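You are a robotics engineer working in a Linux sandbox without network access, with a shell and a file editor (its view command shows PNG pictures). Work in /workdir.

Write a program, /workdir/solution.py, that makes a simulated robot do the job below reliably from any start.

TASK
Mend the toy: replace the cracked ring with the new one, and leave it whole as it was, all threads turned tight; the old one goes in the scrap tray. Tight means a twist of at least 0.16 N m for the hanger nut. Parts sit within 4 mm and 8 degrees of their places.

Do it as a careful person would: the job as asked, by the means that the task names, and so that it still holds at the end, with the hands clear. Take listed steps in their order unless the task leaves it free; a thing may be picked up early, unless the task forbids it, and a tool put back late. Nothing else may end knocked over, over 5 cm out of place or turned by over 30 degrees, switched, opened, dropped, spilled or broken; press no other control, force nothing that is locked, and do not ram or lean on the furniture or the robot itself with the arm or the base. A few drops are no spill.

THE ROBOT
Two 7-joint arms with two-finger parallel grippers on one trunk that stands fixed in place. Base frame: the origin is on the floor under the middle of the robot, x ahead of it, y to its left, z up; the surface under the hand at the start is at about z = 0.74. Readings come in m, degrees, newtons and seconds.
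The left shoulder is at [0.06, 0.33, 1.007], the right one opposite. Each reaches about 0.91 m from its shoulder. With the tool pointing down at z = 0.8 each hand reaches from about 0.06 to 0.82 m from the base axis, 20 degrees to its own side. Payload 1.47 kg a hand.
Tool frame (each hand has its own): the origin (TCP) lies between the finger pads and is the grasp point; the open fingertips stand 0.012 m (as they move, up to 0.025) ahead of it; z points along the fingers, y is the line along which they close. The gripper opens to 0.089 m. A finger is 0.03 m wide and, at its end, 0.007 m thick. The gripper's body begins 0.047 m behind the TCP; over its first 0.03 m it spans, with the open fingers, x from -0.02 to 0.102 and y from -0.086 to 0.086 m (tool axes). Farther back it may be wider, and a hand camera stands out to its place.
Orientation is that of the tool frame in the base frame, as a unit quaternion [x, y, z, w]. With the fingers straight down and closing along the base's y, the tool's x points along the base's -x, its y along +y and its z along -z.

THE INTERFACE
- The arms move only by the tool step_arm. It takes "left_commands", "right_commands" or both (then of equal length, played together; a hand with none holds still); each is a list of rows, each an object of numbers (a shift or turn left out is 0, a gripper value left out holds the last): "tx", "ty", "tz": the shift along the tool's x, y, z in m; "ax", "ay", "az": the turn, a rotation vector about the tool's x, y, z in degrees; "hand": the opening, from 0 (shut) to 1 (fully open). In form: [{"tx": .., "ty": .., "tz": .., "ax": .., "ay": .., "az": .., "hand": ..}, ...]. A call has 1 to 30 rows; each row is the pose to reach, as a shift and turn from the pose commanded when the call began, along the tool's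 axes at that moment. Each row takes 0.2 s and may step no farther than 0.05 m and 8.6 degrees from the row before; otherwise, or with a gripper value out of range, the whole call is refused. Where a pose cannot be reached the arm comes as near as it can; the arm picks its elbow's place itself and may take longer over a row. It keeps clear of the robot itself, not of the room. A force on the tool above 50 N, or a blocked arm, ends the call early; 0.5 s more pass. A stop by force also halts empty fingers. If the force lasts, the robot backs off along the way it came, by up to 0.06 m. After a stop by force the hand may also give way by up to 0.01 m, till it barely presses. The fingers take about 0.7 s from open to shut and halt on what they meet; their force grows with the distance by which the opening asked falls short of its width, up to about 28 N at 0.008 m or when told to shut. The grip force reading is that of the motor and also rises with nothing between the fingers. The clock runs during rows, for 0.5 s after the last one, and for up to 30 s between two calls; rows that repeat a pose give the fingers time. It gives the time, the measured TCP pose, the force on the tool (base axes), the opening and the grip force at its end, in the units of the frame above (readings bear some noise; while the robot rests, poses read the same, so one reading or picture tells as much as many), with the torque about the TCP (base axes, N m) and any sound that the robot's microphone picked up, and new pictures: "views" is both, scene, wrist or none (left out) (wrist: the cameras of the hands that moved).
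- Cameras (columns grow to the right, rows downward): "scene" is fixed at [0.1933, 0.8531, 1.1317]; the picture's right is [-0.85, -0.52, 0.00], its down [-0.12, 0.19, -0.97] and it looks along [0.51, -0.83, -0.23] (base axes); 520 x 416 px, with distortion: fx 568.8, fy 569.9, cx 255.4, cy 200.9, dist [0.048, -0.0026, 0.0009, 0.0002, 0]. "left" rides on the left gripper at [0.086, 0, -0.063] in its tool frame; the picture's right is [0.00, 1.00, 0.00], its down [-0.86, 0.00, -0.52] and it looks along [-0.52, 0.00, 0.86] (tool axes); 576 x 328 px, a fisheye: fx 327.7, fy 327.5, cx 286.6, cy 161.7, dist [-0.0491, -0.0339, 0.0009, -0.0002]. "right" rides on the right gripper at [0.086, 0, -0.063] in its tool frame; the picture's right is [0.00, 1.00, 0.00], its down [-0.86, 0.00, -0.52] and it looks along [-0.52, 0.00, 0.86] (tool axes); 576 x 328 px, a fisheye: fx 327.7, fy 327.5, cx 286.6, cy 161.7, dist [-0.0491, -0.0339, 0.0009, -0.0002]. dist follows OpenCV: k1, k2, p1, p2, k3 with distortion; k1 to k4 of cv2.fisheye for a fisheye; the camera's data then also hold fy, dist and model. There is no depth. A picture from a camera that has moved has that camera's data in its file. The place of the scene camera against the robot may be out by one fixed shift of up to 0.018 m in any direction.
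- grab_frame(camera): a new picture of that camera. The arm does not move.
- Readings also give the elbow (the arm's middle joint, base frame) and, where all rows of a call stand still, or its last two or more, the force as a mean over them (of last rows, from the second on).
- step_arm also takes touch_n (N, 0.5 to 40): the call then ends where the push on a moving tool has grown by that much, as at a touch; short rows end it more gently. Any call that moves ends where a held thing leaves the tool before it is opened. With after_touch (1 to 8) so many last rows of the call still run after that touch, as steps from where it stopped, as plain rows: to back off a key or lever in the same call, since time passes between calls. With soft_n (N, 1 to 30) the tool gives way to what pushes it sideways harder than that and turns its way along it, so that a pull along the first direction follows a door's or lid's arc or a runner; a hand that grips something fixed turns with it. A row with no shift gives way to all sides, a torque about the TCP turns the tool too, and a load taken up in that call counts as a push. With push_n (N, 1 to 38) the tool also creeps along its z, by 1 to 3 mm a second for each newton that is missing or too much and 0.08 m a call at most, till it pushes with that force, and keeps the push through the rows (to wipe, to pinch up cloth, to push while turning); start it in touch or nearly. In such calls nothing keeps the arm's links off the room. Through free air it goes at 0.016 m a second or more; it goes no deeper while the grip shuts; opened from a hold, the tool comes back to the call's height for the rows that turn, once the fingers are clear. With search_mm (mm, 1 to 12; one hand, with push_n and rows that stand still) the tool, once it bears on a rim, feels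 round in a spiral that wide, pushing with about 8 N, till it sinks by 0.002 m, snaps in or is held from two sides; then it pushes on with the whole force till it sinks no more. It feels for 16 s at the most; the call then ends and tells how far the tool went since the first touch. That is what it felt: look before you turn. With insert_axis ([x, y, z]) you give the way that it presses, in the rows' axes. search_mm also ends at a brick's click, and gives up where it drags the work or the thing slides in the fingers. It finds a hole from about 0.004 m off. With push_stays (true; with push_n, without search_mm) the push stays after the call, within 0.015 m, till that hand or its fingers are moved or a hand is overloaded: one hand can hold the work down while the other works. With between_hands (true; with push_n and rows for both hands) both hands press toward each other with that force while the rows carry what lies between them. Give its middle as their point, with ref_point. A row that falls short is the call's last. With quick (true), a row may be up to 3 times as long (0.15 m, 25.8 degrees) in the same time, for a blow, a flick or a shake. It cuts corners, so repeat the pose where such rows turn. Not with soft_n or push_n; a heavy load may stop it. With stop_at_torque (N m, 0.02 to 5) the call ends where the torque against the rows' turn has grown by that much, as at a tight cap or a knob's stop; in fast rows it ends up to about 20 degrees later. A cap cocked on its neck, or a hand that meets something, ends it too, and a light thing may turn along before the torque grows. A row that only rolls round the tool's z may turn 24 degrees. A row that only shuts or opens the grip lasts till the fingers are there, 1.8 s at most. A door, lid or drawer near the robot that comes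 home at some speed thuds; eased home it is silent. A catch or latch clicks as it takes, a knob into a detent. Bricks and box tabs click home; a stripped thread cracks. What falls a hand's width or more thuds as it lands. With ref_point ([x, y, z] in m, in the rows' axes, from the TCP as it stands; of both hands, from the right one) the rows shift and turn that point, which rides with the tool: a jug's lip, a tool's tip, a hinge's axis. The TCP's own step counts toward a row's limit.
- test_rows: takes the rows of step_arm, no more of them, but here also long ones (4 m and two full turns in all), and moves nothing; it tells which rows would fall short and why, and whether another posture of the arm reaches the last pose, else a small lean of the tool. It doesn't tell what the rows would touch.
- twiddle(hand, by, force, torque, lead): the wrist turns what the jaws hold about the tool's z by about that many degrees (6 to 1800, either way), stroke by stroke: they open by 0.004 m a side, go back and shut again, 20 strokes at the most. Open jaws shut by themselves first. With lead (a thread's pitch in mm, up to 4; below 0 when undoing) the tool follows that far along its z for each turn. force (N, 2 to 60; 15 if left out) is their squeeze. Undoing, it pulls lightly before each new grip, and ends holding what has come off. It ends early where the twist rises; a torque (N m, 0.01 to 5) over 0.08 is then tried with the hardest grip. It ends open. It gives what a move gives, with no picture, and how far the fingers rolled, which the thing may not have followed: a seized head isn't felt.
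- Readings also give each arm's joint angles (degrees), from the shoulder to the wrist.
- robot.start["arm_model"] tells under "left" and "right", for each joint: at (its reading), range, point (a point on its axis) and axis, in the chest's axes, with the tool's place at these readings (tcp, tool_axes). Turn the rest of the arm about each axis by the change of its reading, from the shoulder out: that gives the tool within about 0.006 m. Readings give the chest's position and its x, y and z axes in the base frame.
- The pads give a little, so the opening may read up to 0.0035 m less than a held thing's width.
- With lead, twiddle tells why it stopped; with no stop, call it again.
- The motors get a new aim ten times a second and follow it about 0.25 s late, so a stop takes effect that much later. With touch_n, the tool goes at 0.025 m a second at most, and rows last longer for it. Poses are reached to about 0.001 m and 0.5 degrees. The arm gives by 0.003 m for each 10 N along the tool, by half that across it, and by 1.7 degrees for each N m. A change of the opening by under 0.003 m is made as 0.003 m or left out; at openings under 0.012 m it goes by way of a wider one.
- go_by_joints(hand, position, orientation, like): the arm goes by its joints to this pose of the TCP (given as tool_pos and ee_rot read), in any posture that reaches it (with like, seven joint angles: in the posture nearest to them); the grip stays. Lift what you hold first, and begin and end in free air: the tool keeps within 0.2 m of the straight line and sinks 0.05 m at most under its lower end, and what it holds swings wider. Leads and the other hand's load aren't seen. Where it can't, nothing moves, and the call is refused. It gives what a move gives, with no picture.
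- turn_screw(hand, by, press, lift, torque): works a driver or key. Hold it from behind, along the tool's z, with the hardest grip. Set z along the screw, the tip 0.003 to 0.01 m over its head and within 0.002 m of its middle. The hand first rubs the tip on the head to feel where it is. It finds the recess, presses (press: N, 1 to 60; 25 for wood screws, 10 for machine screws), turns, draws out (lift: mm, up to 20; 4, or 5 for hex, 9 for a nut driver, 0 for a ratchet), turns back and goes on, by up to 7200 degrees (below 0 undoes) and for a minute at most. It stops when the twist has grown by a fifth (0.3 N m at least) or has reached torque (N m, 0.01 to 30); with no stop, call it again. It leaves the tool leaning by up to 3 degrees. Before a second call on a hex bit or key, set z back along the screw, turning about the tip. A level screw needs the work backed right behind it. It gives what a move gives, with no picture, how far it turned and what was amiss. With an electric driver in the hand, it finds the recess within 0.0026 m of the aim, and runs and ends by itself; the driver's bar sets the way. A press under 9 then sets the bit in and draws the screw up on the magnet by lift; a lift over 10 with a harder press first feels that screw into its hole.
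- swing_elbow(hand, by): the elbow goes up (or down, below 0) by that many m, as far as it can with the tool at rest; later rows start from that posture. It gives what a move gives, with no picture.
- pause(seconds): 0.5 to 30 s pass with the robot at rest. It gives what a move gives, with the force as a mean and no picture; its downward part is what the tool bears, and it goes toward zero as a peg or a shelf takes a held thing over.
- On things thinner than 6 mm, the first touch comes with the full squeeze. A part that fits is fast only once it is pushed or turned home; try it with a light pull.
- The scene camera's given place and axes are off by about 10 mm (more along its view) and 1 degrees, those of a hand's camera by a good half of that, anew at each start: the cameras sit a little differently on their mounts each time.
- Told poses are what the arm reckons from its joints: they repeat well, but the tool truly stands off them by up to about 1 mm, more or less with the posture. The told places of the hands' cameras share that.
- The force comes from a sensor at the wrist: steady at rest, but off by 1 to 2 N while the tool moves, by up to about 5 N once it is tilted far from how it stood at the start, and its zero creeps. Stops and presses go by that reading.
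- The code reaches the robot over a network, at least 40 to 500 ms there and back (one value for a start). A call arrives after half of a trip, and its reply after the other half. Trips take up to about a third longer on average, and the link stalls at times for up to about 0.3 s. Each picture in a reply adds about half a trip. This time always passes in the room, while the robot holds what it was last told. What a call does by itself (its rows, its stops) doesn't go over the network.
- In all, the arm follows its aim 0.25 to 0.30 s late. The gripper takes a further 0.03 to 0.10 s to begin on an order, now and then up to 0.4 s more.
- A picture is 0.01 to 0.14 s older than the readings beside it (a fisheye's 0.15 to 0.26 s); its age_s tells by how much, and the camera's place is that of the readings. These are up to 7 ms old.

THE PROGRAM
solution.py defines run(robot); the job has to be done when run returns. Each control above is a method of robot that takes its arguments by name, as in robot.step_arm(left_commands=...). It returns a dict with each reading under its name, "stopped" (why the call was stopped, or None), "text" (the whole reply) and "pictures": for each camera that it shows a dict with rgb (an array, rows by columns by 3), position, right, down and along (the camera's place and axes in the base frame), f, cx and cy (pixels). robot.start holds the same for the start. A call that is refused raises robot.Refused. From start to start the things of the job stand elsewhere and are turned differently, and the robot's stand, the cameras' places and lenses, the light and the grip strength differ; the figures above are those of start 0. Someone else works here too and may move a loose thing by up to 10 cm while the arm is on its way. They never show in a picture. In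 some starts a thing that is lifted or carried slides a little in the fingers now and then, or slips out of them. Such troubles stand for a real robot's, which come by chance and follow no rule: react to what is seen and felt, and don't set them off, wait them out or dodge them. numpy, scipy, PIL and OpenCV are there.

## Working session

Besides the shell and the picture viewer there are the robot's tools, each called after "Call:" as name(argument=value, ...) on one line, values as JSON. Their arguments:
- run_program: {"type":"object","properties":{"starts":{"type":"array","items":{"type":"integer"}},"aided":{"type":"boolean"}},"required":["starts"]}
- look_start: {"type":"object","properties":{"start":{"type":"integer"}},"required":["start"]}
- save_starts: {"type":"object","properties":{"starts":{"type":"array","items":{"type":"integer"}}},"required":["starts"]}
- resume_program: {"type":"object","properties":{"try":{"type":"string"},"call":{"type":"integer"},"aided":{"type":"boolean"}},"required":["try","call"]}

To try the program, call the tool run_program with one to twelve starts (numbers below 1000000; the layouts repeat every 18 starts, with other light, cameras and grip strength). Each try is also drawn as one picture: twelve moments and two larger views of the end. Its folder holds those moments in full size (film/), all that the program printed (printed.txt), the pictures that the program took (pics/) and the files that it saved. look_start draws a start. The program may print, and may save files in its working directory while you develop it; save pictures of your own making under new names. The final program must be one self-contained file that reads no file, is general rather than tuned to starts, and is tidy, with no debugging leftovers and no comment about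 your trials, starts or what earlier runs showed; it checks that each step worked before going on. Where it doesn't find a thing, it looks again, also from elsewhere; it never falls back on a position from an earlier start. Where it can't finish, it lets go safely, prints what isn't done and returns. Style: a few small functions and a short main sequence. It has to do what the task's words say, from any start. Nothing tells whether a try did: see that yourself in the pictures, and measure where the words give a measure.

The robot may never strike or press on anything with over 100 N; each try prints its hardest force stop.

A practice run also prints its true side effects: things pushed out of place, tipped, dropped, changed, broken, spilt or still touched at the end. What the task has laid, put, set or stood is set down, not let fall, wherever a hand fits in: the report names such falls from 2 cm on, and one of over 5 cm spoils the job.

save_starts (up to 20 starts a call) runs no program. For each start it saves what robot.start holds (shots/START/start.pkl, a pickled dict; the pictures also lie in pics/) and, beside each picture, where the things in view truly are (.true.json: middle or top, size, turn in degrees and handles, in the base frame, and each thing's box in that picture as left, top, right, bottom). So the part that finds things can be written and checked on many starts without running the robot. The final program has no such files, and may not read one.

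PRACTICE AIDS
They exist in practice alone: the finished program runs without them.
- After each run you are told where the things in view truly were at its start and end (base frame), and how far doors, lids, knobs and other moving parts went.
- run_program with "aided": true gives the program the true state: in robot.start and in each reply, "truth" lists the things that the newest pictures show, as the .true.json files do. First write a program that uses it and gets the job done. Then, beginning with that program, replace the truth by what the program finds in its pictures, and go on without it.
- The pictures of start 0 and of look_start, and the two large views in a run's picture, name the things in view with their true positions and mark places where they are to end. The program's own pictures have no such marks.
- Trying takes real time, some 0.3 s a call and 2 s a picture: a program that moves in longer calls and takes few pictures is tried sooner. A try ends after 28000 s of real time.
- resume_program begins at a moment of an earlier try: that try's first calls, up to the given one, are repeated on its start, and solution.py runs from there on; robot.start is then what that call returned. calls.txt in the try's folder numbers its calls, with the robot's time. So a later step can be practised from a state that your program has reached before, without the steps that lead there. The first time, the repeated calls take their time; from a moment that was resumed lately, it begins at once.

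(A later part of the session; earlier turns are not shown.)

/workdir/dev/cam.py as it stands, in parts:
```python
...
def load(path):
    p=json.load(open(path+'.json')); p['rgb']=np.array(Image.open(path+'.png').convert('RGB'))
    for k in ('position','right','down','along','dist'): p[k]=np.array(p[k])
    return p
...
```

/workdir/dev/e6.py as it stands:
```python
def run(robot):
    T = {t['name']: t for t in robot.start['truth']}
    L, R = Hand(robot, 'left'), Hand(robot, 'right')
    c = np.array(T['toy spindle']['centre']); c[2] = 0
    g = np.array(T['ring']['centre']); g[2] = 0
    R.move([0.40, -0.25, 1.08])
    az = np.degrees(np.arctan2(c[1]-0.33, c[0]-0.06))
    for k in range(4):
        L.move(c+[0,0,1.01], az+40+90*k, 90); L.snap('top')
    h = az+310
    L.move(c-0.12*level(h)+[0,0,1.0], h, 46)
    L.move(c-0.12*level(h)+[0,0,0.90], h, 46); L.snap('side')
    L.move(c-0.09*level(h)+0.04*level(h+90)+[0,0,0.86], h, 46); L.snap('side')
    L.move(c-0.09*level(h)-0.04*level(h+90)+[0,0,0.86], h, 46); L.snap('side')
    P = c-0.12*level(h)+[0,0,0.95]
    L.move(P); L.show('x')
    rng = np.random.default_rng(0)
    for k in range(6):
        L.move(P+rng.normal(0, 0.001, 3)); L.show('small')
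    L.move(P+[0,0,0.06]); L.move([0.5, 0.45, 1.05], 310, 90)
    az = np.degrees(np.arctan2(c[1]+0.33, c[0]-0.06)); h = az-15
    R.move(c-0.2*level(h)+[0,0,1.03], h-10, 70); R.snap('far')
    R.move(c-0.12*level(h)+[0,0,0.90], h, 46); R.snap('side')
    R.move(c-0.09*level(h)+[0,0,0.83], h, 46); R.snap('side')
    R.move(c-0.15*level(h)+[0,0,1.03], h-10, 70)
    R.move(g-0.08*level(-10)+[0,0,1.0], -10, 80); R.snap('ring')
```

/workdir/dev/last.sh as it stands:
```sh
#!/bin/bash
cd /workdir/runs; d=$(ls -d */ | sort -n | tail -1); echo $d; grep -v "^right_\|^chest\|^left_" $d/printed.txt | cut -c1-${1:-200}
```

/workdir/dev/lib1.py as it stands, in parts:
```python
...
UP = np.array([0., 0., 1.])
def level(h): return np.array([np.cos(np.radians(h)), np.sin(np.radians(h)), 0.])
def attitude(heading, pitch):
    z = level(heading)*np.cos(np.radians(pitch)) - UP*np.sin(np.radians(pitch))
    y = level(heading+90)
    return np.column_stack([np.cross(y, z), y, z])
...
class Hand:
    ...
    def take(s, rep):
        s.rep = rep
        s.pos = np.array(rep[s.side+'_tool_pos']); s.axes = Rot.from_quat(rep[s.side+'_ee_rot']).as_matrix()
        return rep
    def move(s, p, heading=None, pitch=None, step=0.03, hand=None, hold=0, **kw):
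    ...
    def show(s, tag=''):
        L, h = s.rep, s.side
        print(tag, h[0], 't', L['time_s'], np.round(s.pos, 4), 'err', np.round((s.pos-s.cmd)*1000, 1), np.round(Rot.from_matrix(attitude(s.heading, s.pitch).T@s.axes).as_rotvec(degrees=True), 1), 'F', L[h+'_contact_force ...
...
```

View /workdir/my/z.png

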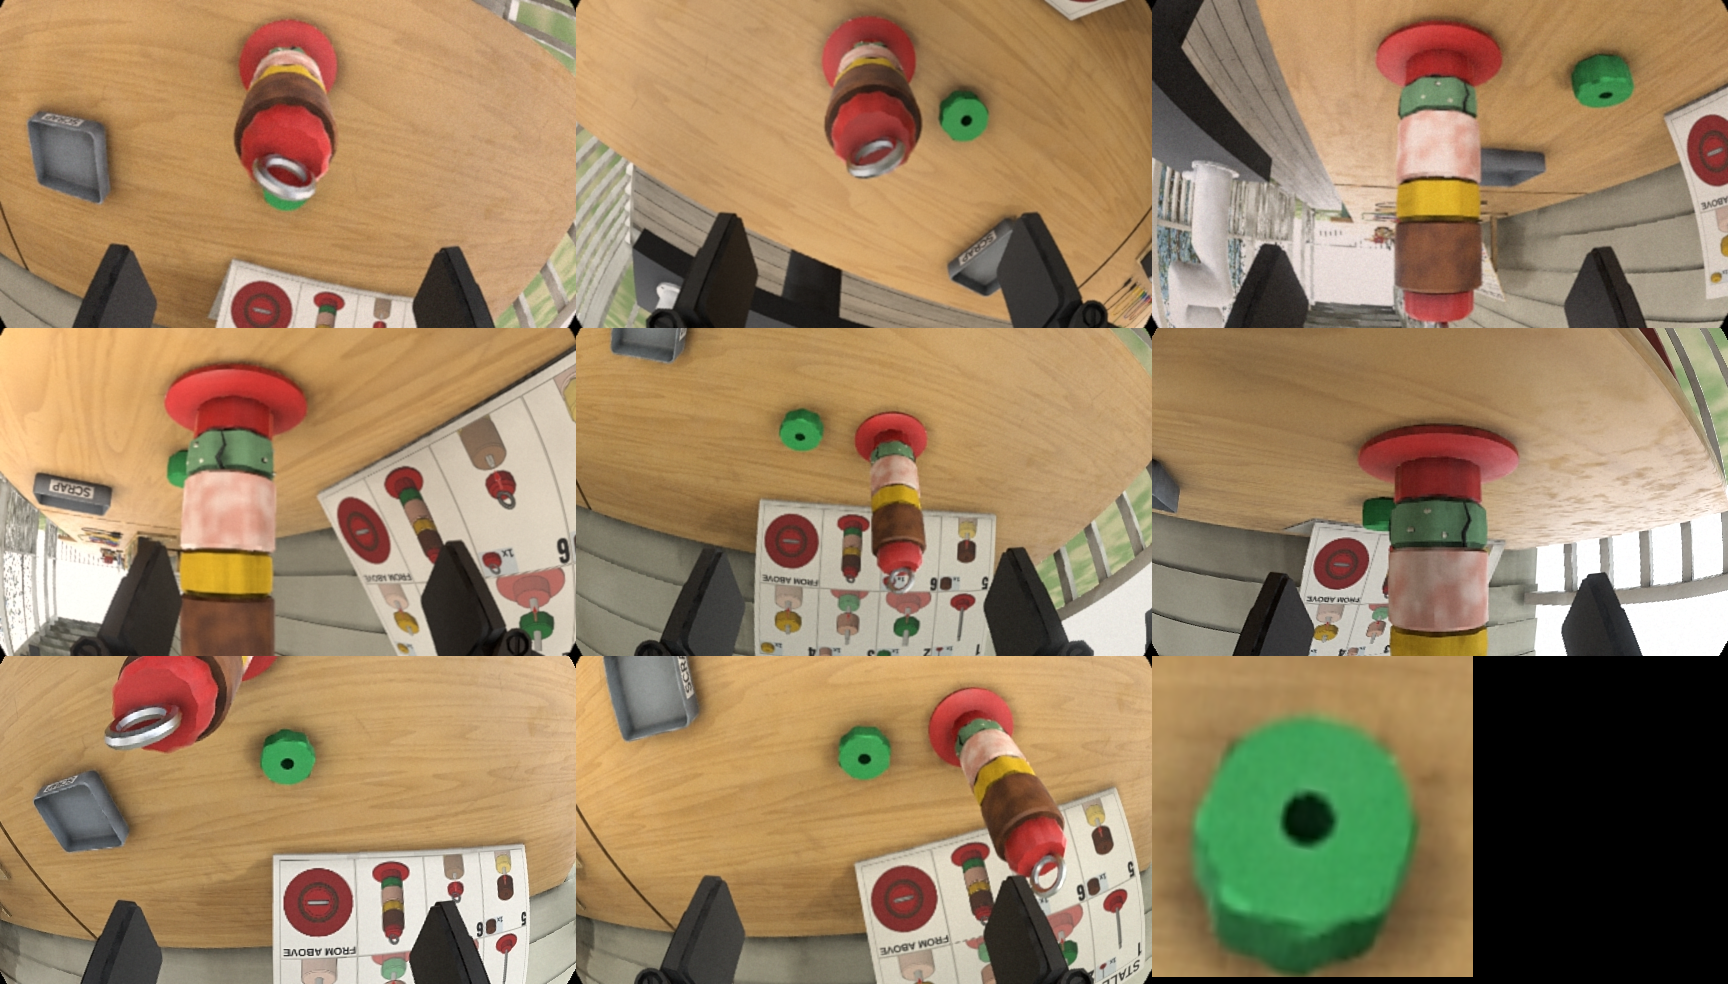

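```bash
cd /workdir/dev && cat > vis.py <<'EOF'
import numpy as np, cv2
from scipy.optimize import least_squares
from scipy.spatial.transform import Rotation as Rot
TABLE=0.74
def project(pic, P, mount=np.zeros(6)):
    d = (np.asarray(P, float) - pic['position']) @ np.array([pic['right'], pic['down'], pic['along']]).T
    d = (d - mount[:3]) @ Rot.from_rotvec(mount[3:]).as_matrix()
    x, y, z = np.moveaxis(d, -1, 0); k = pic['dist']
    r = np.hypot(x, y) + 1e-12; t = np.arctan2(r, z)
    if pic['model'] == 'fisheye':
        s = t*np.polyval([k[3], k[2], k[1], k[0], 1], t*t)/r
    else:
        q = np.tan(np.minimum(t, 1.0)); s = q*np.polyval([k[4], k[1], k[0], 1], q*q)/r
    s = np.where(t < 1.15, s, 9/r)
    return np.stack([pic['f']*x*s+pic['cx'], pic['fy']*y*s+pic['cy']], -1)
def sample(img, uv):
    uv = np.asarray(uv, np.float32); flat = uv.reshape(-1, uv.shape[-2], 2)
    out = cv2.remap(img, flat[..., 0], flat[..., 1], cv2.INTER_LINEAR, borderMode=cv2.BORDER_CONSTANT, borderValue=(np.nan,)*3)
    return out.reshape(uv.shape[:-1]+img.shape[2:])
def lathe(profile, lobes=0, depth=0., n=48):
    a = np.arange(n)*2*np.pi/n
    return np.vstack([np.column_stack([(r-depth*(1-np.cos(lobes*a))/2)*np.cos(a), (r-depth*(1-np.cos(lobes*a))/2)*np.sin(a), a*0+z]) for r, z in profile])
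def drum(r, z0, z1, c): return [(r-c, z0), (r, z0+c), (r, z1-c), (r-c, z1)]
def tint(rgb):
    l = np.log(rgb+12.)
    return np.stack([l[..., 0]-l[..., 1], l[..., 1]-l[..., 2]], -1)
def place(V, pose):
    return V @ Rot.from_euler('zxy', pose[3:]).as_matrix().T + pose[:3]
def outline(pic, mount, V, pose, gap=3.):
    W = place(V, pose); uv = project(pic, W, mount)
    d = W - pic['position']; ax = d.mean(0); ax /= np.linalg.norm(ax)
    e1 = np.cross(ax, pic['down']); e1 /= np.linalg.norm(e1)
    flat = np.column_stack([d@e1, d@np.cross(ax, e1)])/(d@ax)[:, None]
    idx = cv2.convexHull(flat.astype(np.float32)*1000, returnPoints=False).ravel(); idx = np.r_[idx, idx[0]]
    run = np.r_[0, np.cumsum(np.minimum(np.linalg.norm(np.diff(uv[idx], axis=0), axis=1), 400))]
    at = np.arange(0, run[-1], gap)
    P = np.column_stack([np.interp(at, run, V[idx, k]) for k in range(3)])
    q = project(pic, place(P, pose), mount)
    t = np.roll(q, -1, 0)-np.roll(q, 1, 0); n = t[:, ::-1]*[1, -1]/(np.linalg.norm(t, axis=1)[:, None]+1e-9)
    if np.median(np.sum(n*(q-np.median(q, 0)), 1)) < 0: n = -n
    return P, q, n
EOF
cat > t1.py <<'EOF'
from vis import *
import pickle
from PIL import Image
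def edges(pic, mount, pieces, pose, reach):
    img = cv2.GaussianBlur(pic['rgb'].astype(np.float32), (0,0), 0.7)
    outs = [outline(pic, mount, V, pose) for V, c in pieces]
    res = []
    for i, ((V, col), (P, q, n)) in enumerate(zip(pieces, outs)):
        if col is None: continue
        keep = (q[:,0]>4)&(q[:,0]<571)&(q[:,1]>4)&(q[:,1]<323)
        for j, o in enumerate(outs):
            if j != i:
                poly = o[1].astype(np.float32)
                keep &= np.array([cv2.pointPolygonTest(poly, (float(a), float(b)), True) < -1.0 for a, b in q])
        if keep.sum() < 3: continue
        P, q, n = P[keep], q[keep], n[keep]
        s = np.arange(-reach-3, reach+3.01, 0.5)
        prof = np.mean([sample(img, q[:,None]+s[:,None]*n[:,None]+k*(n[:,::-1]*[1,-1])[:,None]) for k in (-1,0,1)], 0)
        like = np.exp(-0.5*np.sum(((tint(prof)-col[:2])/col[2:])**2, -1))
        grad = np.linalg.norm(prof[:,7:-5]-prof[:,5:-7], axis=-1)
        score = np.nan_to_num(grad*np.maximum(like[:,2:-10]-like[:,10:-2], 0)*like[:,2:-10]**0.5)
        grad = np.nan_to_num(grad)
        k = score.argmax(1); r = np.arange(len(k)); good = score[r,k] > 1.5
        for _ in range(2):
            k = np.clip(k, 1, grad.shape[1]-2)
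            k = k-1+np.argmax([grad[r,k-1], grad[r,k], grad[r,k+1]], 0)
        k = np.clip(k, 1, grad.shape[1]-2)
        a, b, c = grad[r,k-1], grad[r,k], grad[r,k+1]
        good &= (b>=a)&(b>=c)
        off = s[6+k]+0.25*(a-c)/(a-2*b+c-1e-6)
        res.append((i, P[good], (q+off[:,None]*n)[good], n[good], keep.sum()))
    return res
RED=np.array([1.15,-0.05,0.4,0.35]); PINK=np.array([0.17,0.03,0.2,0.17]); BROWN=np.array([0.48,0.38,0.17,0.25]); YEL=np.array([0.18,1.4,0.2,0.5]); PALE=np.array([-0.4,0.22,0.22,0.25]); GREEN=np.array([-0.9,0.55,0.4,0.35])
TOY=[(lathe([(0.047,0),(0.048,0.001),(0.048,0.004),(0.046,0.006)]),RED),(lathe([(0.024,0.006),(0.024,0.03)]),RED),
 (lathe(drum(0.0275,0.030,0.056,0.002),8,0.003),None),(lathe(drum(0.028,0.056,0.098,0.002)),PINK),(lathe(drum(0.0275,0.098,0.124,0.002),8,0.003),None),
 (lathe(drum(0.028,0.124,0.166,0.002)),BROWN),(lathe([(0.022,0.166),(0.022,0.183),(0.012,0.213)]),None)]
def calib(pics, xy, fix=False):
    x = np.r_[np.zeros(6), xy]; x0 = x.copy()
    sig = np.r_[[0.005]*3, [0.01]*3, [0.0003 if fix else 0.02]*2]
    pose = lambda x: np.r_[x[6:], TABLE, 0,0,0]
    for reach in (20, 12, 6, 3, 3):
        obs = [(p, e) for p in pics for e in edges(p, x[:6], TOY, pose(x), reach)]
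        def res(x): return np.concatenate([np.sum((project(p, place(e[1], pose(x)), x[:6])-e[2])*e[3], 1) for p, e in obs])
        r = least_squares(lambda x: np.r_[res(x), (x-x0)/sig], x, loss='soft_l1', f_scale=reach/6, x_scale=sig); x = r.x
    return x, obs, res(x)
if __name__=='__main__':
  tiles=[]
  for s in (11,2):
    A=pickle.load(open(f'../runs/007_start{s}/log.pkl','rb'))
    c=[t for t in A[0]['truth'] if t['name']=='toy spindle'][0]['centre']
    for side,sel in (('left',[0,1,2,3]),('left',[0,1,2,3,4,5,6]),('left',[0,2,4]),('left',[4,5,6]),('right',[7,8,9])):
        x,obs,r=calib([A[i]['pic'] for i in sel], np.array(c[:2])+(0.004 if side=='left' else 0), side=='right')
        print(s,sel,np.round(x[:3]*1000,1),np.round(np.degrees(x[3:6]),2),'xy err',np.round((x[6:]-c[:2])*1000,2),'med',np.round(np.median(abs(r)),2),len(r))
        if len(sel)==7:
            i=0;by={}
            for p,e in obs: by.setdefault(e[0],[]).append((round(float(np.median(r[i:i+len(e[1])])),1) if len(e[1]) else None,len(e[1]),int(e[4])));i+=len(e[1])
            for k in by: print('   ',k,by[k])
            for k in (0,5):
                p=A[k]['pic'];im=cv2.resize(p['rgb'],None,fx=3,fy=3,interpolation=cv2.INTER_CUBIC)
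                for V,col in TOY:
                    for q in outline(p,x[:6],V,np.r_[x[6:],TABLE,0,0,0],4)[1]: cv2.circle(im,tuple(np.round(q*3+1).astype(int)),1,(0,0,255),-1)
                for pp,e in obs:
                    if pp is p:
                        for q in e[2]: cv2.circle(im,tuple(np.round(q*3+1).astype(int)),1,(0,255,0),-1)
                u=int(project(p,np.r_[x[6:],0.8])[0]*3);tiles.append(im[:,u-220:u+220])
  Image.fromarray(np.hstack(tiles)).save('../my/z.png')
EOF
time python3 t1.py
```

```text
11 [0, 1, 2, 3] [ 1.7 -2.4 15.7] [ 0.03 -0.37 -0.18] xy err [-0.12  0.54] med 0.23 419
11 [0, 1, 2, 3, 4, 5, 6] [ 2.  -4.7 16.3] [-0.26 -0.35 -0.37] xy err [-0.24  0.33] med 0.39 893
    0 [(-0.1, 68, 70), (-0.1, 69, 70), (-0.2, 68, 70), (0.0, 66, 68), (0.1, 71, 84), (-0.1, 83, 96), (-0.1, 89, 97)]
    5 [(0.7, 40, 46), (-0.1, 45, 45), (-0.2, 42, 45), (0.4, 37, 46), (0.4, 43, 49), (0.7, 22, 23), (-0.2, 23, 23)]
    3 [(-0.2, 32, 42), (0.4, 40, 51), (-0.4, 48, 53)]
    1 [(-1.5, 4, 4), (-1.3, 3, 3)]
11 [0, 2, 4] [ 1.7 -4.6 15.1] [-0.34 -0.24 -0.54] xy err [-0.16  0.38] med 0.39 361
11 [4, 5, 6] [ 0.3 -7.6  1.4] [ 0.1  -0.26 -0.29] xy err [-5.1  15.15] med 0.38 458
11 [7, 8, 9] [ 0.7 -2.9 10.3] [-0.09 -0.09  0.09] xy err [-0. -0.] med 0.4 398
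2 [0, 1, 2, 3] [-6.   5.9  3.9] [-0.07 -0.04 -0.03] xy err [-0.57  1.7 ] med 0.2 409
2 [0, 1, 2, 3, 4, 5, 6] [-6.7  3.9  4.3] [-0.33  0.21 -0.42] xy err [-0.56  1.61] med 0.35 868
    0 [(-0.3, 66, 66), (-0.1, 66, 66), (-0.1, 66, 66), (-0.2, 64, 66), (0.1, 59, 79), (-0.3, 64, 92), (-0.3, 78, 91)]
    5 [(0.4, 37, 41), (-0.1, 42, 42), (0.2, 39, 41), (0.3, 34, 41), (0.3, 45, 47), (0.7, 39, 39), (0.4, 38, 39)]
    3 [(-0.3, 39, 40), (-0.3, 50, 50), (-0.2, 42, 48)]
2 [0, 2, 4] [-6.9  4.2  3.4] [-0.37  0.25 -0.47] xy err [-0.72  1.51] med 0.33 350
2 [4, 5, 6] [-0.1  4.4 -0.4] [ 0.17  0.19 -0.39] xy err [2.59 8.98] med 0.42 466
2 [7, 8, 9] [0.3 4.7 3. ] [ 0.12 -0.27  0.06] xy err [ 0.07 -0.01] med 0.38 334
real	0m3.798s
user	0m3.687s
sys	0m0.235s
```

View /workdir/my/z.png

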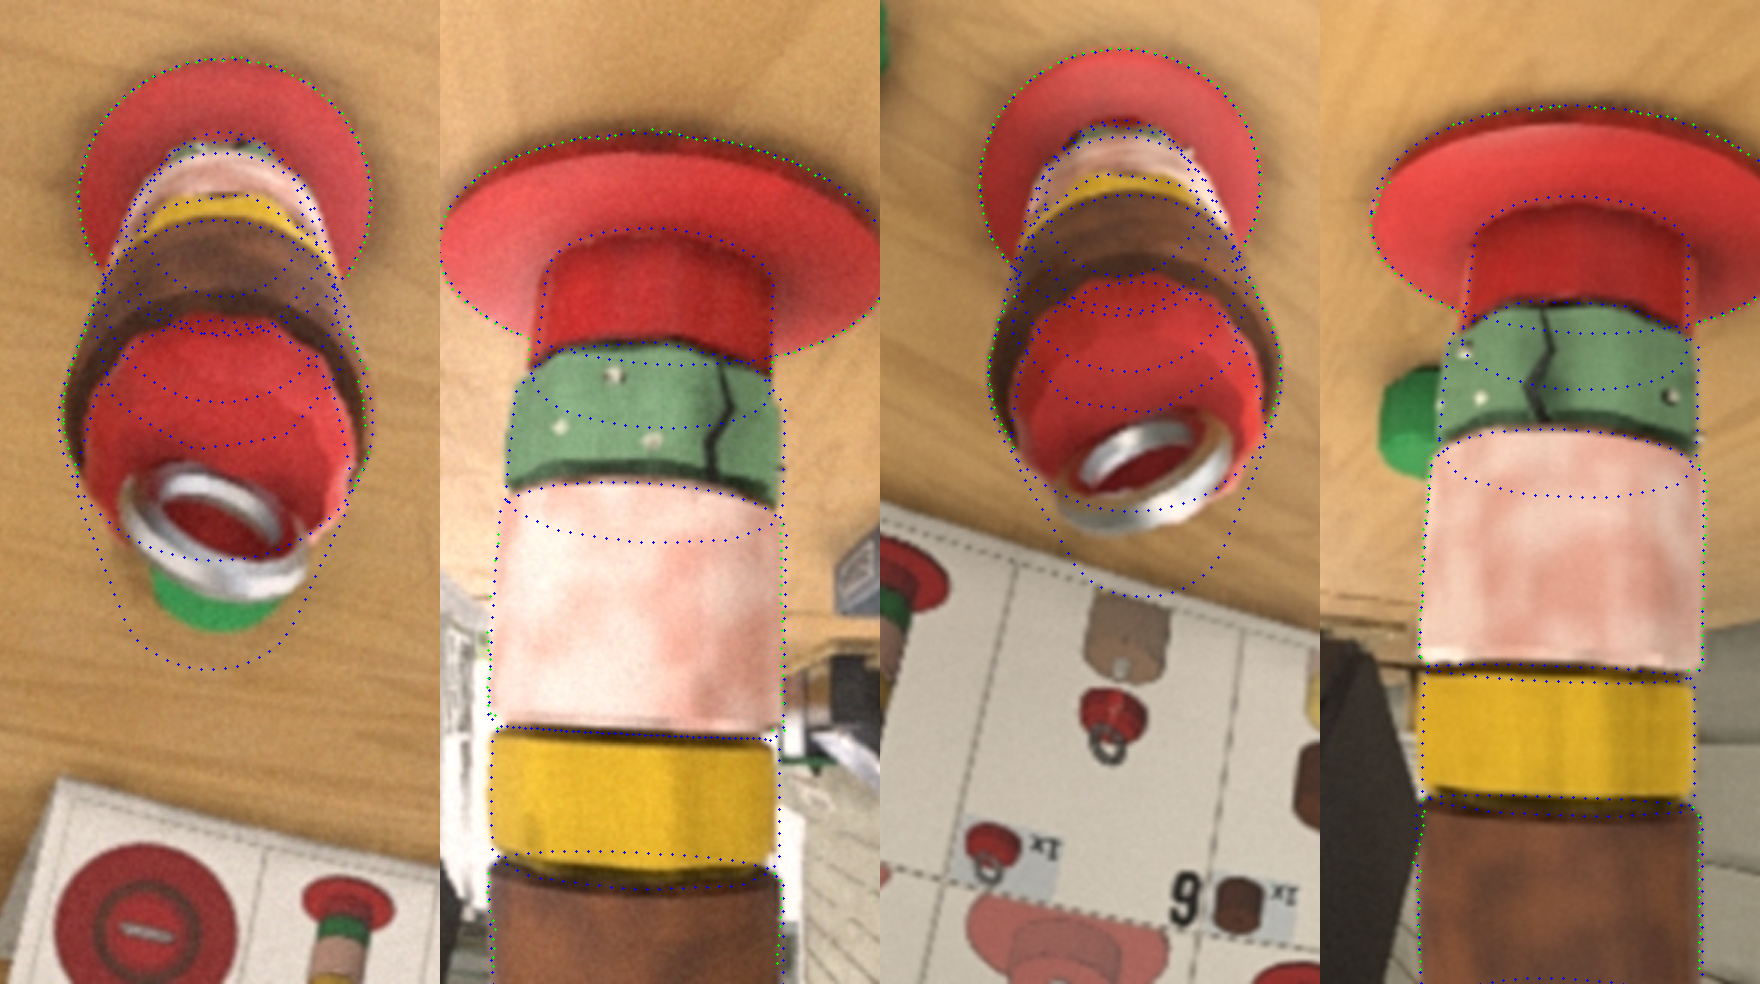

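```bash
cd /workdir/dev && cat > e7.py <<'EOF'
def tell(robot, *names):
    T = {t['name']: t for t in robot.grab_frame(camera='scene')['truth']}
    print('      ', [(n[:5], T[n]['centre'], T[n]['yaw'], T[n]['tilt']) for n in names if n in T])
def joints(H, p, h, pitch, like):
    r = H.take(H.robot.go_by_joints(hand=H.side, position=list(map(float, p)), orientation=list(map(float, Rot.from_matrix(attitude(h, pitch)).as_quat())), like=like))
    H.cmd, H.heading, H.pitch = np.array(p, float), h, pitch; H.show('joints')
def run(robot):
    T = {t['name']: t for t in robot.start['truth']}
    L, R = Hand(robot, 'left'), Hand(robot, 'right')
    c = np.array(T['toy spindle']['centre']); c[2] = 0
    joints(R, [0.45, -0.2, 1.05], -10, 90, [18, 0, 0, 100, 0, 75, -150])
    joints(L, [0.5, 0.3, 1.1], -50, 90, [5, 0, 0, 100, 0, 75, 130])
    print(robot.test_rows(right_commands=[{'tx': -0.1}, {'tx': -0.5}]))
    h = 35; f = level(h)
    R.move(c-0.10*f+[0,0,0.95], h, 46); R.move(c-0.10*f+[0,0,0.80], hand=0.72)
    R.move(c-0.022*f+[0,0,0.79], step=0.015); R.move(c-0.022*f+[0,0,0.76], step=0.004, touch_n=3); R.show('touch')
    try:
        r = R.take(robot.step_arm(right_commands=[{}]*15, push_n=20, push_stays=True, insert_axis=list(map(float, attitude(h, 46).T@-UP)))); R.show('push'); print(r['stopped'], r['text'].split('chest axes')[1][55:])
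    except robot.Refused as e: print('refused', e)
    L.move(c+[0,0,1.0]); L.move(c+[0,0,0.9325], hand=0.8, step=0.02); print(L.rep['right_contact_force'])
    for k in range(3):
        r = L.take(robot.twiddle(hand='left', by=-900, force=20, torque=0.8, lead=-1.5)); print(r['stopped'], r['fingers rolled'], r['strokes'], r['right_contact_force']); L.show()
        tell(robot, 'toy spindle', 'hanger nut')
        if r['left_gripper_force'] > 5: break
EOF
cat lib1.py e7.py > ../solution.py
```

```text
(no output)
```

Call:
run_program(starts=[17], aided=true)

```text
start 17: the program ran to its end; ended at 152 s after 14 calls; force stops 0; side effects: toy foot is still touched; toy nut is still touched; picture: runs/008_start17/film.png
truly, at the start (base frame, m): toy spindle middle [0.524, 0.246, 0.829], turned -91.0 degrees; ring middle [0.697, 0.2, 0.753], turned 129.0 degrees; pink salt lick middle [0.524, 0.246, 0.817], turned -91.0 degrees; yellow roller middle [0.524, 0.246, 0.851], turned -91.0 degrees; brown molasses lick middle [0.524, 0.246, 0.885], turned -91.0 degrees; hanger nut middle [0.524, 0.246, 0.93], turned -91.0 degrees; cracked ring middle [0.524, 0.246, 0.783], turned -91.0 degrees; toy scrap top [0.582, -0.023, 0.744], turned -90.0 degrees; scrap tray middle [0.582, -0.023, 0.755], turned -90.0 degrees
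truly, at the end (base frame, m): toy spindle middle [0.527, 0.25, 0.829], turned -90.0 degrees; ring middle [0.697, 0.2, 0.753], turned 129.0 degrees; pink salt lick middle [0.527, 0.25, 0.817], turned -90.0 degrees; yellow roller middle [0.527, 0.25, 0.851], turned -90.0 degrees; brown molasses lick middle [0.527, 0.25, 0.885], turned -90.0 degrees; hanger nut middle [0.527, 0.25, 0.94], turned -80.0 degrees; cracked ring middle [0.527, 0.25, 0.783], turned -90.0 degrees; toy scrap top [0.582, -0.023, 0.744], turned -90.0 degrees; scrap tray middle [0.582, -0.023, 0.755], turned -90.0 degrees; stall toy leaflet middle [0.889, 0.167, 0.873], turned -81.0 degrees
 fall short: row 2 (row 2: the arm is stretched; short by 0.235 m and 0.0 degrees; no clear posture reaches the last pose from here)', 'right hand would fall short': 'row 2 (row 2: the arm is stretched; short by 0.235 m and 0.0 degrees; no clear posture reaches the last pose from here)', 'truth': [{'name': 'toy spindle', 'centre': [0.524, 0.246, 0.829], 'size': [0.096, 0.096, 0.178], 'yaw': -91.0, 'tilt': 0, 'foot_top_z': [0.74, 0.918]}, {'name': 'ring', 'centre': [0.697, 0.2, 0.753], 'size': [0.055, 0.055, 0.026], 'yaw': 129.0, 'tilt': 0, 'foot_top_z': [0.74, 0.766]}, {'name': 'pink salt lick', 'centre': [0.524, 0.246, 0.817], 'size': [0.056, 0.056, 0.042], 'yaw': -91.0, 'tilt': 0, 'foot_top_z': [0.796, 0.838]}, {'name': 'yellow roller', 'centre': [0.524, 0.246, 0.851], 'size': [0.055, 0.055, 0.026], 'yaw': -91.0, 'tilt': 0, 'foot_top_z': [0.838, 0.864]}, {'name': 'brown molasses lick', 'centre': [0.524, 0.246, 0.885], 'size': [0.056, 0.056, 0.042], 'yaw': -91.0, 'tilt': 0, 'foot_top_z': [0.864, 0.906]}, {'name': 'hanger nut', 'centre': [0.524, 0.246, 0.93], 'size': [0.044, 0.044, 0.046], 'yaw': -91.0, 'tilt':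 0, 'foot_top_z': [0.906, 0.953]}, {'name': 'cracked ring', 'centre': [0.524, 0.246, 0.783], 'size': [0.055, 0.055, 0.026], 'yaw': -91.0, 'tilt': 0, 'foot_top_z': [0.77, 0.796]}, {'name': 'toy scrap', 'top': [0.582, -0.023, 0.744], 'size': [0.124, 0.104], 'yaw': -90.0}, {'name': 'scrap tray', 'centre': [0.582, -0.023, 0.755], 'size': [0.13, 0.11, 0.03], 'yaw': -90.0, 'tilt': 0, 'foot_top_z': [0.74, 0.77]}], 'pictures': {}}
   stopped stopped in row 7 (right hand): the force on the tool changed by as much as was asked; the 
touch r t 20.7 [0.5065 0.2334 0.7724] err [0. 0. 0.] [0.1 0.  0.1] F [-0.9, -0.6, 0.9] w 0.064 [ 51  49  -3  88 -90   8 -78]
push r t 25.4 [0.5087 0.2379 0.7725] err [2.2 4.5 0.1] [ 0.2 -1.2  0.3] F [-0.7, -1.9, 19.4] w 0.0619 [ 52  50  -4  87 -93   8 -74]
None .0001, 1.0]]
[-1.8, -2.7, 20.5]
None -900.0 6 [-1.2, -1.8, 19.8]
 l t 105.2 [0.5269 0.2493 0.939 ] err [2.9 3.3 6.5] [0.3 0.  0.4] F [-0.1, -0.2, -0.2] w 0.0649 [  8   3   2 119   0  59 139]
       [('toy s', [0.527, 0.25, 0.829], -90.0, 0), ('hange', [0.527, 0.25, 0.933], 90.0, 0)]
it has come off its thread and is still held -550.0 4 [-1.2, -1.7, 19.7]
 l t 150.7 [0.5268 0.2499 0.9467] err [ 2.8  3.9 14.2] [-0.6 -0.2 -9.8] F [0.0, -0.1, -0.4] w 0.0437 [  7   2   2 119   0  59 150]
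       [('toy s', [0.527, 0.25, 0.829], -90.0, 0), ('hange', [0.527, 0.25, 0.94], -80.0, 0)]
```

```bash
cd /workdir/dev && ls && cat ../runs/008_start17/calls.txt | tail -3 && head -3 ../runs/008_start17/printed.txt | cut -c1-260 && cat > e8.py <<'EOF'
def tell(robot, *names):
    T = {t['name']: t for t in robot.grab_frame(camera='scene')['truth']}
    print('      ', [(n[:5], T[n]['centre'], T[n]['yaw'], T[n]['tilt']) for n in names if n in T])
def run(robot):
    L = Hand(robot, 'left')
    L.heading = np.degrees(np.arctan2(-L.axes[1,0], -L.axes[0,0]))
    c = L.pos*[1,1,0]
    L.move(c+[0,0,0.965], step=0.01); L.show()
    for off in (0.005, 0.003, 0.002, 0.001, 0):
        L.move(c+[off,0,0.955]); L.move(c+[off,0,0.925], step=0.0015, touch_n=3); L.show(f'touch {off}')
        if off: L.move(L.pos+[0,0,0.01], step=0.005)
    tell(robot, 'toy spindle', 'hanger nut')
    for k in range(4):
        r = L.take(robot.twiddle(hand='left', by=720, force=20, torque=0.25, lead=1.75)); print(r['stopped'], r['fingers rolled'], r['strokes'], r['right_contact_force'], r['left_torque']); L.show()
        tell(robot, 'toy spindle', 'hanger nut')
        if r['stopped']: break
    L.heading = np.degrees(np.arctan2(-L.axes[1,0], -L.axes[0,0])); L.cmd = L.pos.copy()
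    L.move(L.cmd, hand=0., hold=3); L.show()
    for k in range(5):
        r = L.move(L.cmd, L.heading-2, hold=2); print(r['left_torque'])
    tell(robot, 'toy spindle', 'hanger nut')
EOF
cat lib1.py e8.py > ../solution.py
```

```text
cam.py
e1.py
e2.py
e3.py
e4.py
e5.py
e6.py
e7.py
last.sh
lib0.py
lib1.py
t1.py
vis.py
12 105.7 s grab_frame
13 150.7 s twiddle
14 151.2 s grab_frame
joints r t 2.1 [ 0.4499 -0.1987  1.0496] err [-0.1  1.3 -0.4] [ 0.   0.2 -0.1] F [0.1, -0.2, -0.2] w 0.0888 [  28  -13   -8  117   -2   76 -150]
joints l t 8.9 [0.4999 0.3001 1.1   ] err [-0.1  0.1  0. ] [-0.1  0.  -0.1] F [0.0, -0.1, 0.1] w 0.0888 [  3  -7   0 103   0  84 134]
{'stopped': None, 'text': 'right hand would fall short: row 2 (row 2: the arm is stretched; short by 0.235 m and 0.0 degrees; no clear posture reaches the last pose from here)', 'right hand would fall short': 'row 2 (row 2: the arm is stretched; short by 0.235
```

Call:
resume_program(try="008_start17", call=14, aided=true)

```text
start 17: the program ran to its end; ended at 293 s after 27 calls; force stops 0; side effects: toy foot is still touched; toy nut is still touched; picture: runs/009_start17/film.png
truly, at the start (base frame, m): toy spindle middle [0.524, 0.246, 0.829], turned -91.0 degrees; ring middle [0.697, 0.2, 0.753], turned 129.0 degrees; pink salt lick middle [0.524, 0.246, 0.817], turned -91.0 degrees; yellow roller middle [0.524, 0.246, 0.851], turned -91.0 degrees; brown molasses lick middle [0.524, 0.246, 0.885], turned -91.0 degrees; hanger nut middle [0.524, 0.246, 0.93], turned -91.0 degrees; cracked ring middle [0.524, 0.246, 0.783], turned -91.0 degrees; toy scrap top [0.582, -0.023, 0.744], turned -90.0 degrees; scrap tray middle [0.582, -0.023, 0.755], turned -90.0 degrees
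truly, at the end (base frame, m): toy spindle middle [0.527, 0.25, 0.829], turned -90.0 degrees; ring middle [0.697, 0.2, 0.753], turned 129.0 degrees; pink salt lick middle [0.527, 0.25, 0.817], turned -90.0 degrees; yellow roller middle [0.527, 0.25, 0.851], turned -90.0 degrees; brown molasses lick middle [0.527, 0.25, 0.885], turned -90.0 degrees; hanger nut middle [0.527, 0.25, 0.929], turned -82.0 degrees; cracked ring middle [0.527, 0.25, 0.783], turned -90.0 degrees; toy scrap top [0.582, -0.023, 0.744], turned -90.0 degrees; scrap tray middle [0.582, -0.023, 0.755], turned -90.0 degrees; stall toy leaflet middle [0.889, 0.167, 0.873], turned -81.0 degrees
 l t 152.7 [0.5265 0.2499 0.9658] err [-0.2  0.1  0.8] [-0.5 -0.2 -0. ] F [0.0, -0.1, -0.5] w 0.0437 [  7   1   2 117   0  62 150]
   stopped stopped in row 8 (left hand): the force on the tool changed by as much as was asked; the c
touch 0.005 l t 156.6 [0.5323 0.2495 0.948 ] err [0. 0. 0.] [-0.5 -0.2 -0. ] F [-0.2, 0.0, -0.4] w 0.0437 [  7   3   2 117   0  60 150]
   stopped stopped in row 8 (left hand): the force on the tool changed by as much as was asked; the c
touch 0.003 l t 162.3 [0.5294 0.2502 0.9477] err [0. 0. 0.] [-0.4 -0.2 -0. ] F [-0.2, -0.1, -0.2] w 0.0437 [  7   2   2 118   0  60 150]
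   stopped stopped in row 8 (left hand): the force on the tool changed by as much as was asked; the c
touch 0.002 l t 167.5 [0.5283 0.2491 0.9479] err [0. 0. 0.] [-0.5 -0.2 -0. ] F [0.0, -0.1, -0.1] w 0.0437 [  7   2   2 118   0  60 150]
   stopped stopped in row 7 (left hand): the force on the tool changed by as much as was asked; the c
touch 0.001 l t 172.7 [0.5274 0.2501 0.947 ] err [0. 0. 0.] [-0.4 -0.2 -0. ] F [-1.2, -0.8, -0.4] w 0.0437 [  7   2   2 118   0  59 150]
   stopped stopped in row 10 (left hand): the force on the tool changed by as much as was asked; the 
touch 0 l t 178.3 [0.5269 0.2496 0.942 ] err [0. 0. 0.] [-0.5 -0.2 -0. ] F [0.6, -0.7, -0.6] w 0.0437 [  7   2   2 119  -1  58 150]
       [('toy s', [0.527, 0.25, 0.829], -90.0, 0), ('hange', [0.527, 0.25, 0.936], -80.0, 0)]
None 720.0 5 [-1.0, -1.6, 19.5] [0.0, 0.01, 0.0]
 l t 221.2 [0.5268 0.2497 0.9399] err [-0.1  0.1 -2.1] [   1.3   -1.8 -179.5] F [0.0, 0.0, 0.0] w 0.0649 [  4   2   6 120  -1  57 -30]
       [('toy s', [0.527, 0.25, 0.829], -90.0, 0), ('hange', [0.527, 0.25, 0.933], -80.0, 0)]
the twist at the wrist rose to the torque asked for 682.0 7 [-0.7, -1.3, 19.3] [-0.02, 0.0, 0.0]
 l t 281.1 [0.5268 0.2497 0.9373] err [-0.1  0.1 -4.7] [ -1.3   1.1 178.3] F [0.1, 0.0, 0.0] w 0.0649 [  5   2   5 120   0  57 -28]
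       [('toy s', [0.527, 0.25, 0.829], -90.0, 0), ('hange', [0.527, 0.25, 0.93], -77.0, 0)]
 l t 284.0 [0.5271 0.2498 0.9378] err [0.3 0.1 0.5] [ 0.6  0.9 -0. ] F [1.0, 0.6, 2.2] w 0.0437 [  5   2   5 120   0  57 -29]
[-0.02, 0.0, 0.3]
[0.0, 0.02, 0.3]
[-0.01, -0.03, 0.28]
[0.01, -0.02, 0.31]
[0.01, 0.02, 0.31]
       [('toy s', [0.527, 0.25, 0.829], -90.0, 0), ('hange', [0.527, 0.25, 0.929], -82.0, 0)]
```

```bash
/workdir/dev/last.sh 170 | grep -v "stopped stopped"
```

```text
009_start17/
 l t 152.7 [0.5265 0.2499 0.9658] err [-0.2  0.1  0.8] [-0.5 -0.2 -0. ] F [0.0, -0.1, -0.5] w 0.0437 [  7   1   2 117   0  62 150]
touch 0.005 l t 156.6 [0.5323 0.2495 0.948 ] err [0. 0. 0.] [-0.5 -0.2 -0. ] F [-0.2, 0.0, -0.4] w 0.0437 [  7   3   2 117   0  60 150]
touch 0.003 l t 162.3 [0.5294 0.2502 0.9477] err [0. 0. 0.] [-0.4 -0.2 -0. ] F [-0.2, -0.1, -0.2] w 0.0437 [  7   2   2 118   0  60 150]
touch 0.002 l t 167.5 [0.5283 0.2491 0.9479] err [0. 0. 0.] [-0.5 -0.2 -0. ] F [0.0, -0.1, -0.1] w 0.0437 [  7   2   2 118   0  60 150]
touch 0.001 l t 172.7 [0.5274 0.2501 0.947 ] err [0. 0. 0.] [-0.4 -0.2 -0. ] F [-1.2, -0.8, -0.4] w 0.0437 [  7   2   2 118   0  59 150]
touch 0 l t 178.3 [0.5269 0.2496 0.942 ] err [0. 0. 0.] [-0.5 -0.2 -0. ] F [0.6, -0.7, -0.6] w 0.0437 [  7   2   2 119  -1  58 150]
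       [('toy s', [0.527, 0.25, 0.829], -90.0, 0), ('hange', [0.527, 0.25, 0.936], -80.0, 0)]
None 720.0 5 [-1.0, -1.6, 19.5] [0.0, 0.01, 0.0]
 l t 221.2 [0.5268 0.2497 0.9399] err [-0.1  0.1 -2.1] [   1.3   -1.8 -179.5] F [0.0, 0.0, 0.0] w 0.0649 [  4   2   6 120  -1  57 -30]
       [('toy s', [0.527, 0.25, 0.829], -90.0, 0), ('hange', [0.527, 0.25, 0.933], -80.0, 0)]
the twist at the wrist rose to the torque asked for 682.0 7 [-0.7, -1.3, 19.3] [-0.02, 0.0, 0.0]
 l t 281.1 [0.5268 0.2497 0.9373] err [-0.1  0.1 -4.7] [ -1.3   1.1 178.3] F [0.1, 0.0, 0.0] w 0.0649 [  5   2   5 120   0  57 -28]
       [('toy s', [0.527, 0.25, 0.829], -90.0, 0), ('hange', [0.527, 0.25, 0.93], -77.0, 0)]
 l t 284.0 [0.5271 0.2498 0.9378] err [0.3 0.1 0.5] [ 0.6  0.9 -0. ] F [1.0, 0.6, 2.2] w 0.0437 [  5   2   5 120   0  57 -29]
[-0.02, 0.0, 0.3]
[0.0, 0.02, 0.3]
[-0.01, -0.03, 0.28]
[0.01, -0.02, 0.31]
[0.01, 0.02, 0.31]
       [('toy s', [0.527, 0.25, 0.829], -90.0, 0), ('hange', [0.527, 0.25, 0.929], -82.0, 0)]
```

```bash
cd /workdir/dev && cat > e9.py <<'EOF'
def tell(robot, *names):
    T = {t['name']: t for t in robot.grab_frame(camera='scene')['truth']}
    print('      ', [(n[:5], T[n]['centre'], T[n]['yaw'], T[n]['tilt']) for n in names if n in T])
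def run(robot):
    L = Hand(robot, 'left')
    L.heading = np.degrees(np.arctan2(-L.axes[1,0], -L.axes[0,0]))
    c = L.pos*[1,1,0]
    L.move(c+[0,0,0.965], step=0.01)
    for off in ([0.001,0,0], [0,0.002,0], [-0.002,-0.002,0], [0.0025,-0.001,0]):
        L.move(c+off+[0,0,0.955]); L.move(c+off+[0,0,0.925], step=0.0015, touch_n=3); L.show(f'touch {off}')
        r = L.take(robot.step_arm(left_commands=[{}]*5, push_n=8, search_mm=4)); L.show('search'); print(r['stopped'], '|', r['text'].split('chest axes')[1].split('\n',1)[1:], r['right_contact_force'])
        tell(robot, 'toy spindle', 'hanger nut')
        L.cmd = L.pos.copy()
        L.move(L.pos*[1,1,0]+[0,0,0.96], step=0.003); L.show('lifted')
EOF
cat lib1.py e9.py > ../solution.py
```

```text
(no output)
```

Call:
resume_program(try="008_start17", call=14, aided=true)

```text
start 17: the program ran to its end; ended at 220 s after 21 calls; force stops 0; side effects: toy foot is still touched; toy nut is still touched; picture: runs/010_start17/film.png
truly, at the start (base frame, m): toy spindle middle [0.524, 0.246, 0.829], turned -91.0 degrees; ring middle [0.697, 0.2, 0.753], turned 129.0 degrees; pink salt lick middle [0.524, 0.246, 0.817], turned -91.0 degrees; yellow roller middle [0.524, 0.246, 0.851], turned -91.0 degrees; brown molasses lick middle [0.524, 0.246, 0.885], turned -91.0 degrees; hanger nut middle [0.524, 0.246, 0.93], turned -91.0 degrees; cracked ring middle [0.524, 0.246, 0.783], turned -91.0 degrees; toy scrap top [0.582, -0.023, 0.744], turned -90.0 degrees; scrap tray middle [0.582, -0.023, 0.755], turned -90.0 degrees
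truly, at the end (base frame, m): toy spindle middle [0.526, 0.252, 0.829], turned -89.0 degrees; ring middle [0.697, 0.2, 0.753], turned 129.0 degrees; pink salt lick middle [0.525, 0.252, 0.817], turned -89.0 degrees; yellow roller middle [0.525, 0.252, 0.851], turned -89.0 degrees; brown molasses lick middle [0.525, 0.252, 0.885], turned -89.0 degrees; hanger nut middle [0.525, 0.252, 0.955], turned -76.0 degrees; cracked ring middle [0.525, 0.252, 0.783], turned -89.0 degrees; toy scrap top [0.582, -0.023, 0.744], turned -90.0 degrees; scrap tray middle [0.582, -0.023, 0.755], turned -90.0 degrees; stall toy leaflet middle [0.889, 0.167, 0.873], turned -81.0 degrees
 0.2503 0.9424] err [0. 0. 0.] [-0.3 -0.5  0.1] F [-1.2, -2.2, -0.2] w 0.0437 [  7   2   2 119   0  58 149]
search l t 180.9 [0.5217 0.252  0.9425] err [-4.5  1.7  0.1] [-0.7 -1.7  0.3] F [4.7, -2.3, -2.5] w 0.0437 [  7   0   2 122   0  56 149]
stopped in row 5 (right hand): the held thing left the tool; the commanded pose is now the measured one | ['stopped in row 5 (right hand): the held thing left the tool; the commanded pose is now the measured one'] [0.4, -0.3, 19.3]
       [('toy s', [0.524, 0.252, 0.83], -89.0, 1), ('hange', [0.523, 0.252, 0.936], -79.0, 1)]
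lifted l t 184.3 [0.519  0.2523 0.9602] err [-2.7  0.3  0.2] [-1.  -1.6  0.3] F [-0.1, -0.1, -0.5] w 0.0437 [  7  -2   2 120   0  59 149]
   stopped stopped in row 8 (left hand): the force on the tool changed by as much as was asked; the c
touch [-0.002, -0.002, 0] l t 188.1 [0.5229 0.2473 0.9478] err [0. 0. 0.] [-1.  -1.6  0.3] F [-0.1, 0.0, -0.3] w 0.0437 [  7   0   3 121   0  58 150]
search l t 194.9 [0.5243 0.252  0.9415] err [ 1.4  4.7 -6.3] [-0.6 -1.6  0.3] F [1.3, -0.1, -0.6] w 0.0437 [  7   1   2 121   0  57 149]
stopped in row 5 (left hand): it sank and bears again, or is held from two sides; the commanded pose is now the measured one | ['stopped in row 5 (left hand): it sank and bears again, or is held from two sides; the commanded pose is now the measured one'] [-1.9, -3.1, 21.2]
       [('toy s', [0.526, 0.252, 0.829], -89.0, 0), ('hange', [0.526, 0.252, 0.936], -78.0, 0)]
lifted l t 198.1 [0.5234 0.2525 0.9601] err [-0.9  0.5  0.1] [-0.6 -1.7  0.3] F [0.0, -0.1, -0.5] w 0.0437 [  7  -1   2 119   0  60 149]
   stopped stopped in row 8 (left hand): the force on the tool changed by as much as was asked; the c
touch [0.0025, -0.001, 0] l t 201.8 [0.529  0.2487 0.9473] err [0. 0. 0.] [-0.6 -1.7  0.3] F [0.1, -0.1, -0.4] w 0.0437 [  7   1   2 119   0  58 149]
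search l t 216.4 [0.5242 0.2521 0.9409] err [-4.8  3.4 -6.4] [-0.3 -1.8 -0. ] F [1.3, 0.3, -0.1] w 0.0437 [  7   1   2 121   1  56 148]
stopped in row 5 (left hand): it sank and bears again, or is held from two sides; the commanded pose is now the measured one | ['stopped in row 5 (left hand): it sank and bears again, or is held from two sides; the commanded pose is now the measured one'] [-0.4, -1.4, 20.4]
       [('toy s', [0.526, 0.252, 0.829], -89.0, 0), ('hange', [0.526, 0.252, 0.936], -76.0, 0)]
lifted l t 219.4 [0.5243 0.2527 0.9603] err [0.1 0.6 0.3] [-0.3 -1.8 -0. ] F [-0.1, 0.0, -0.6] w 0.0437 [  7  -1   2 119   1  60 148]
```

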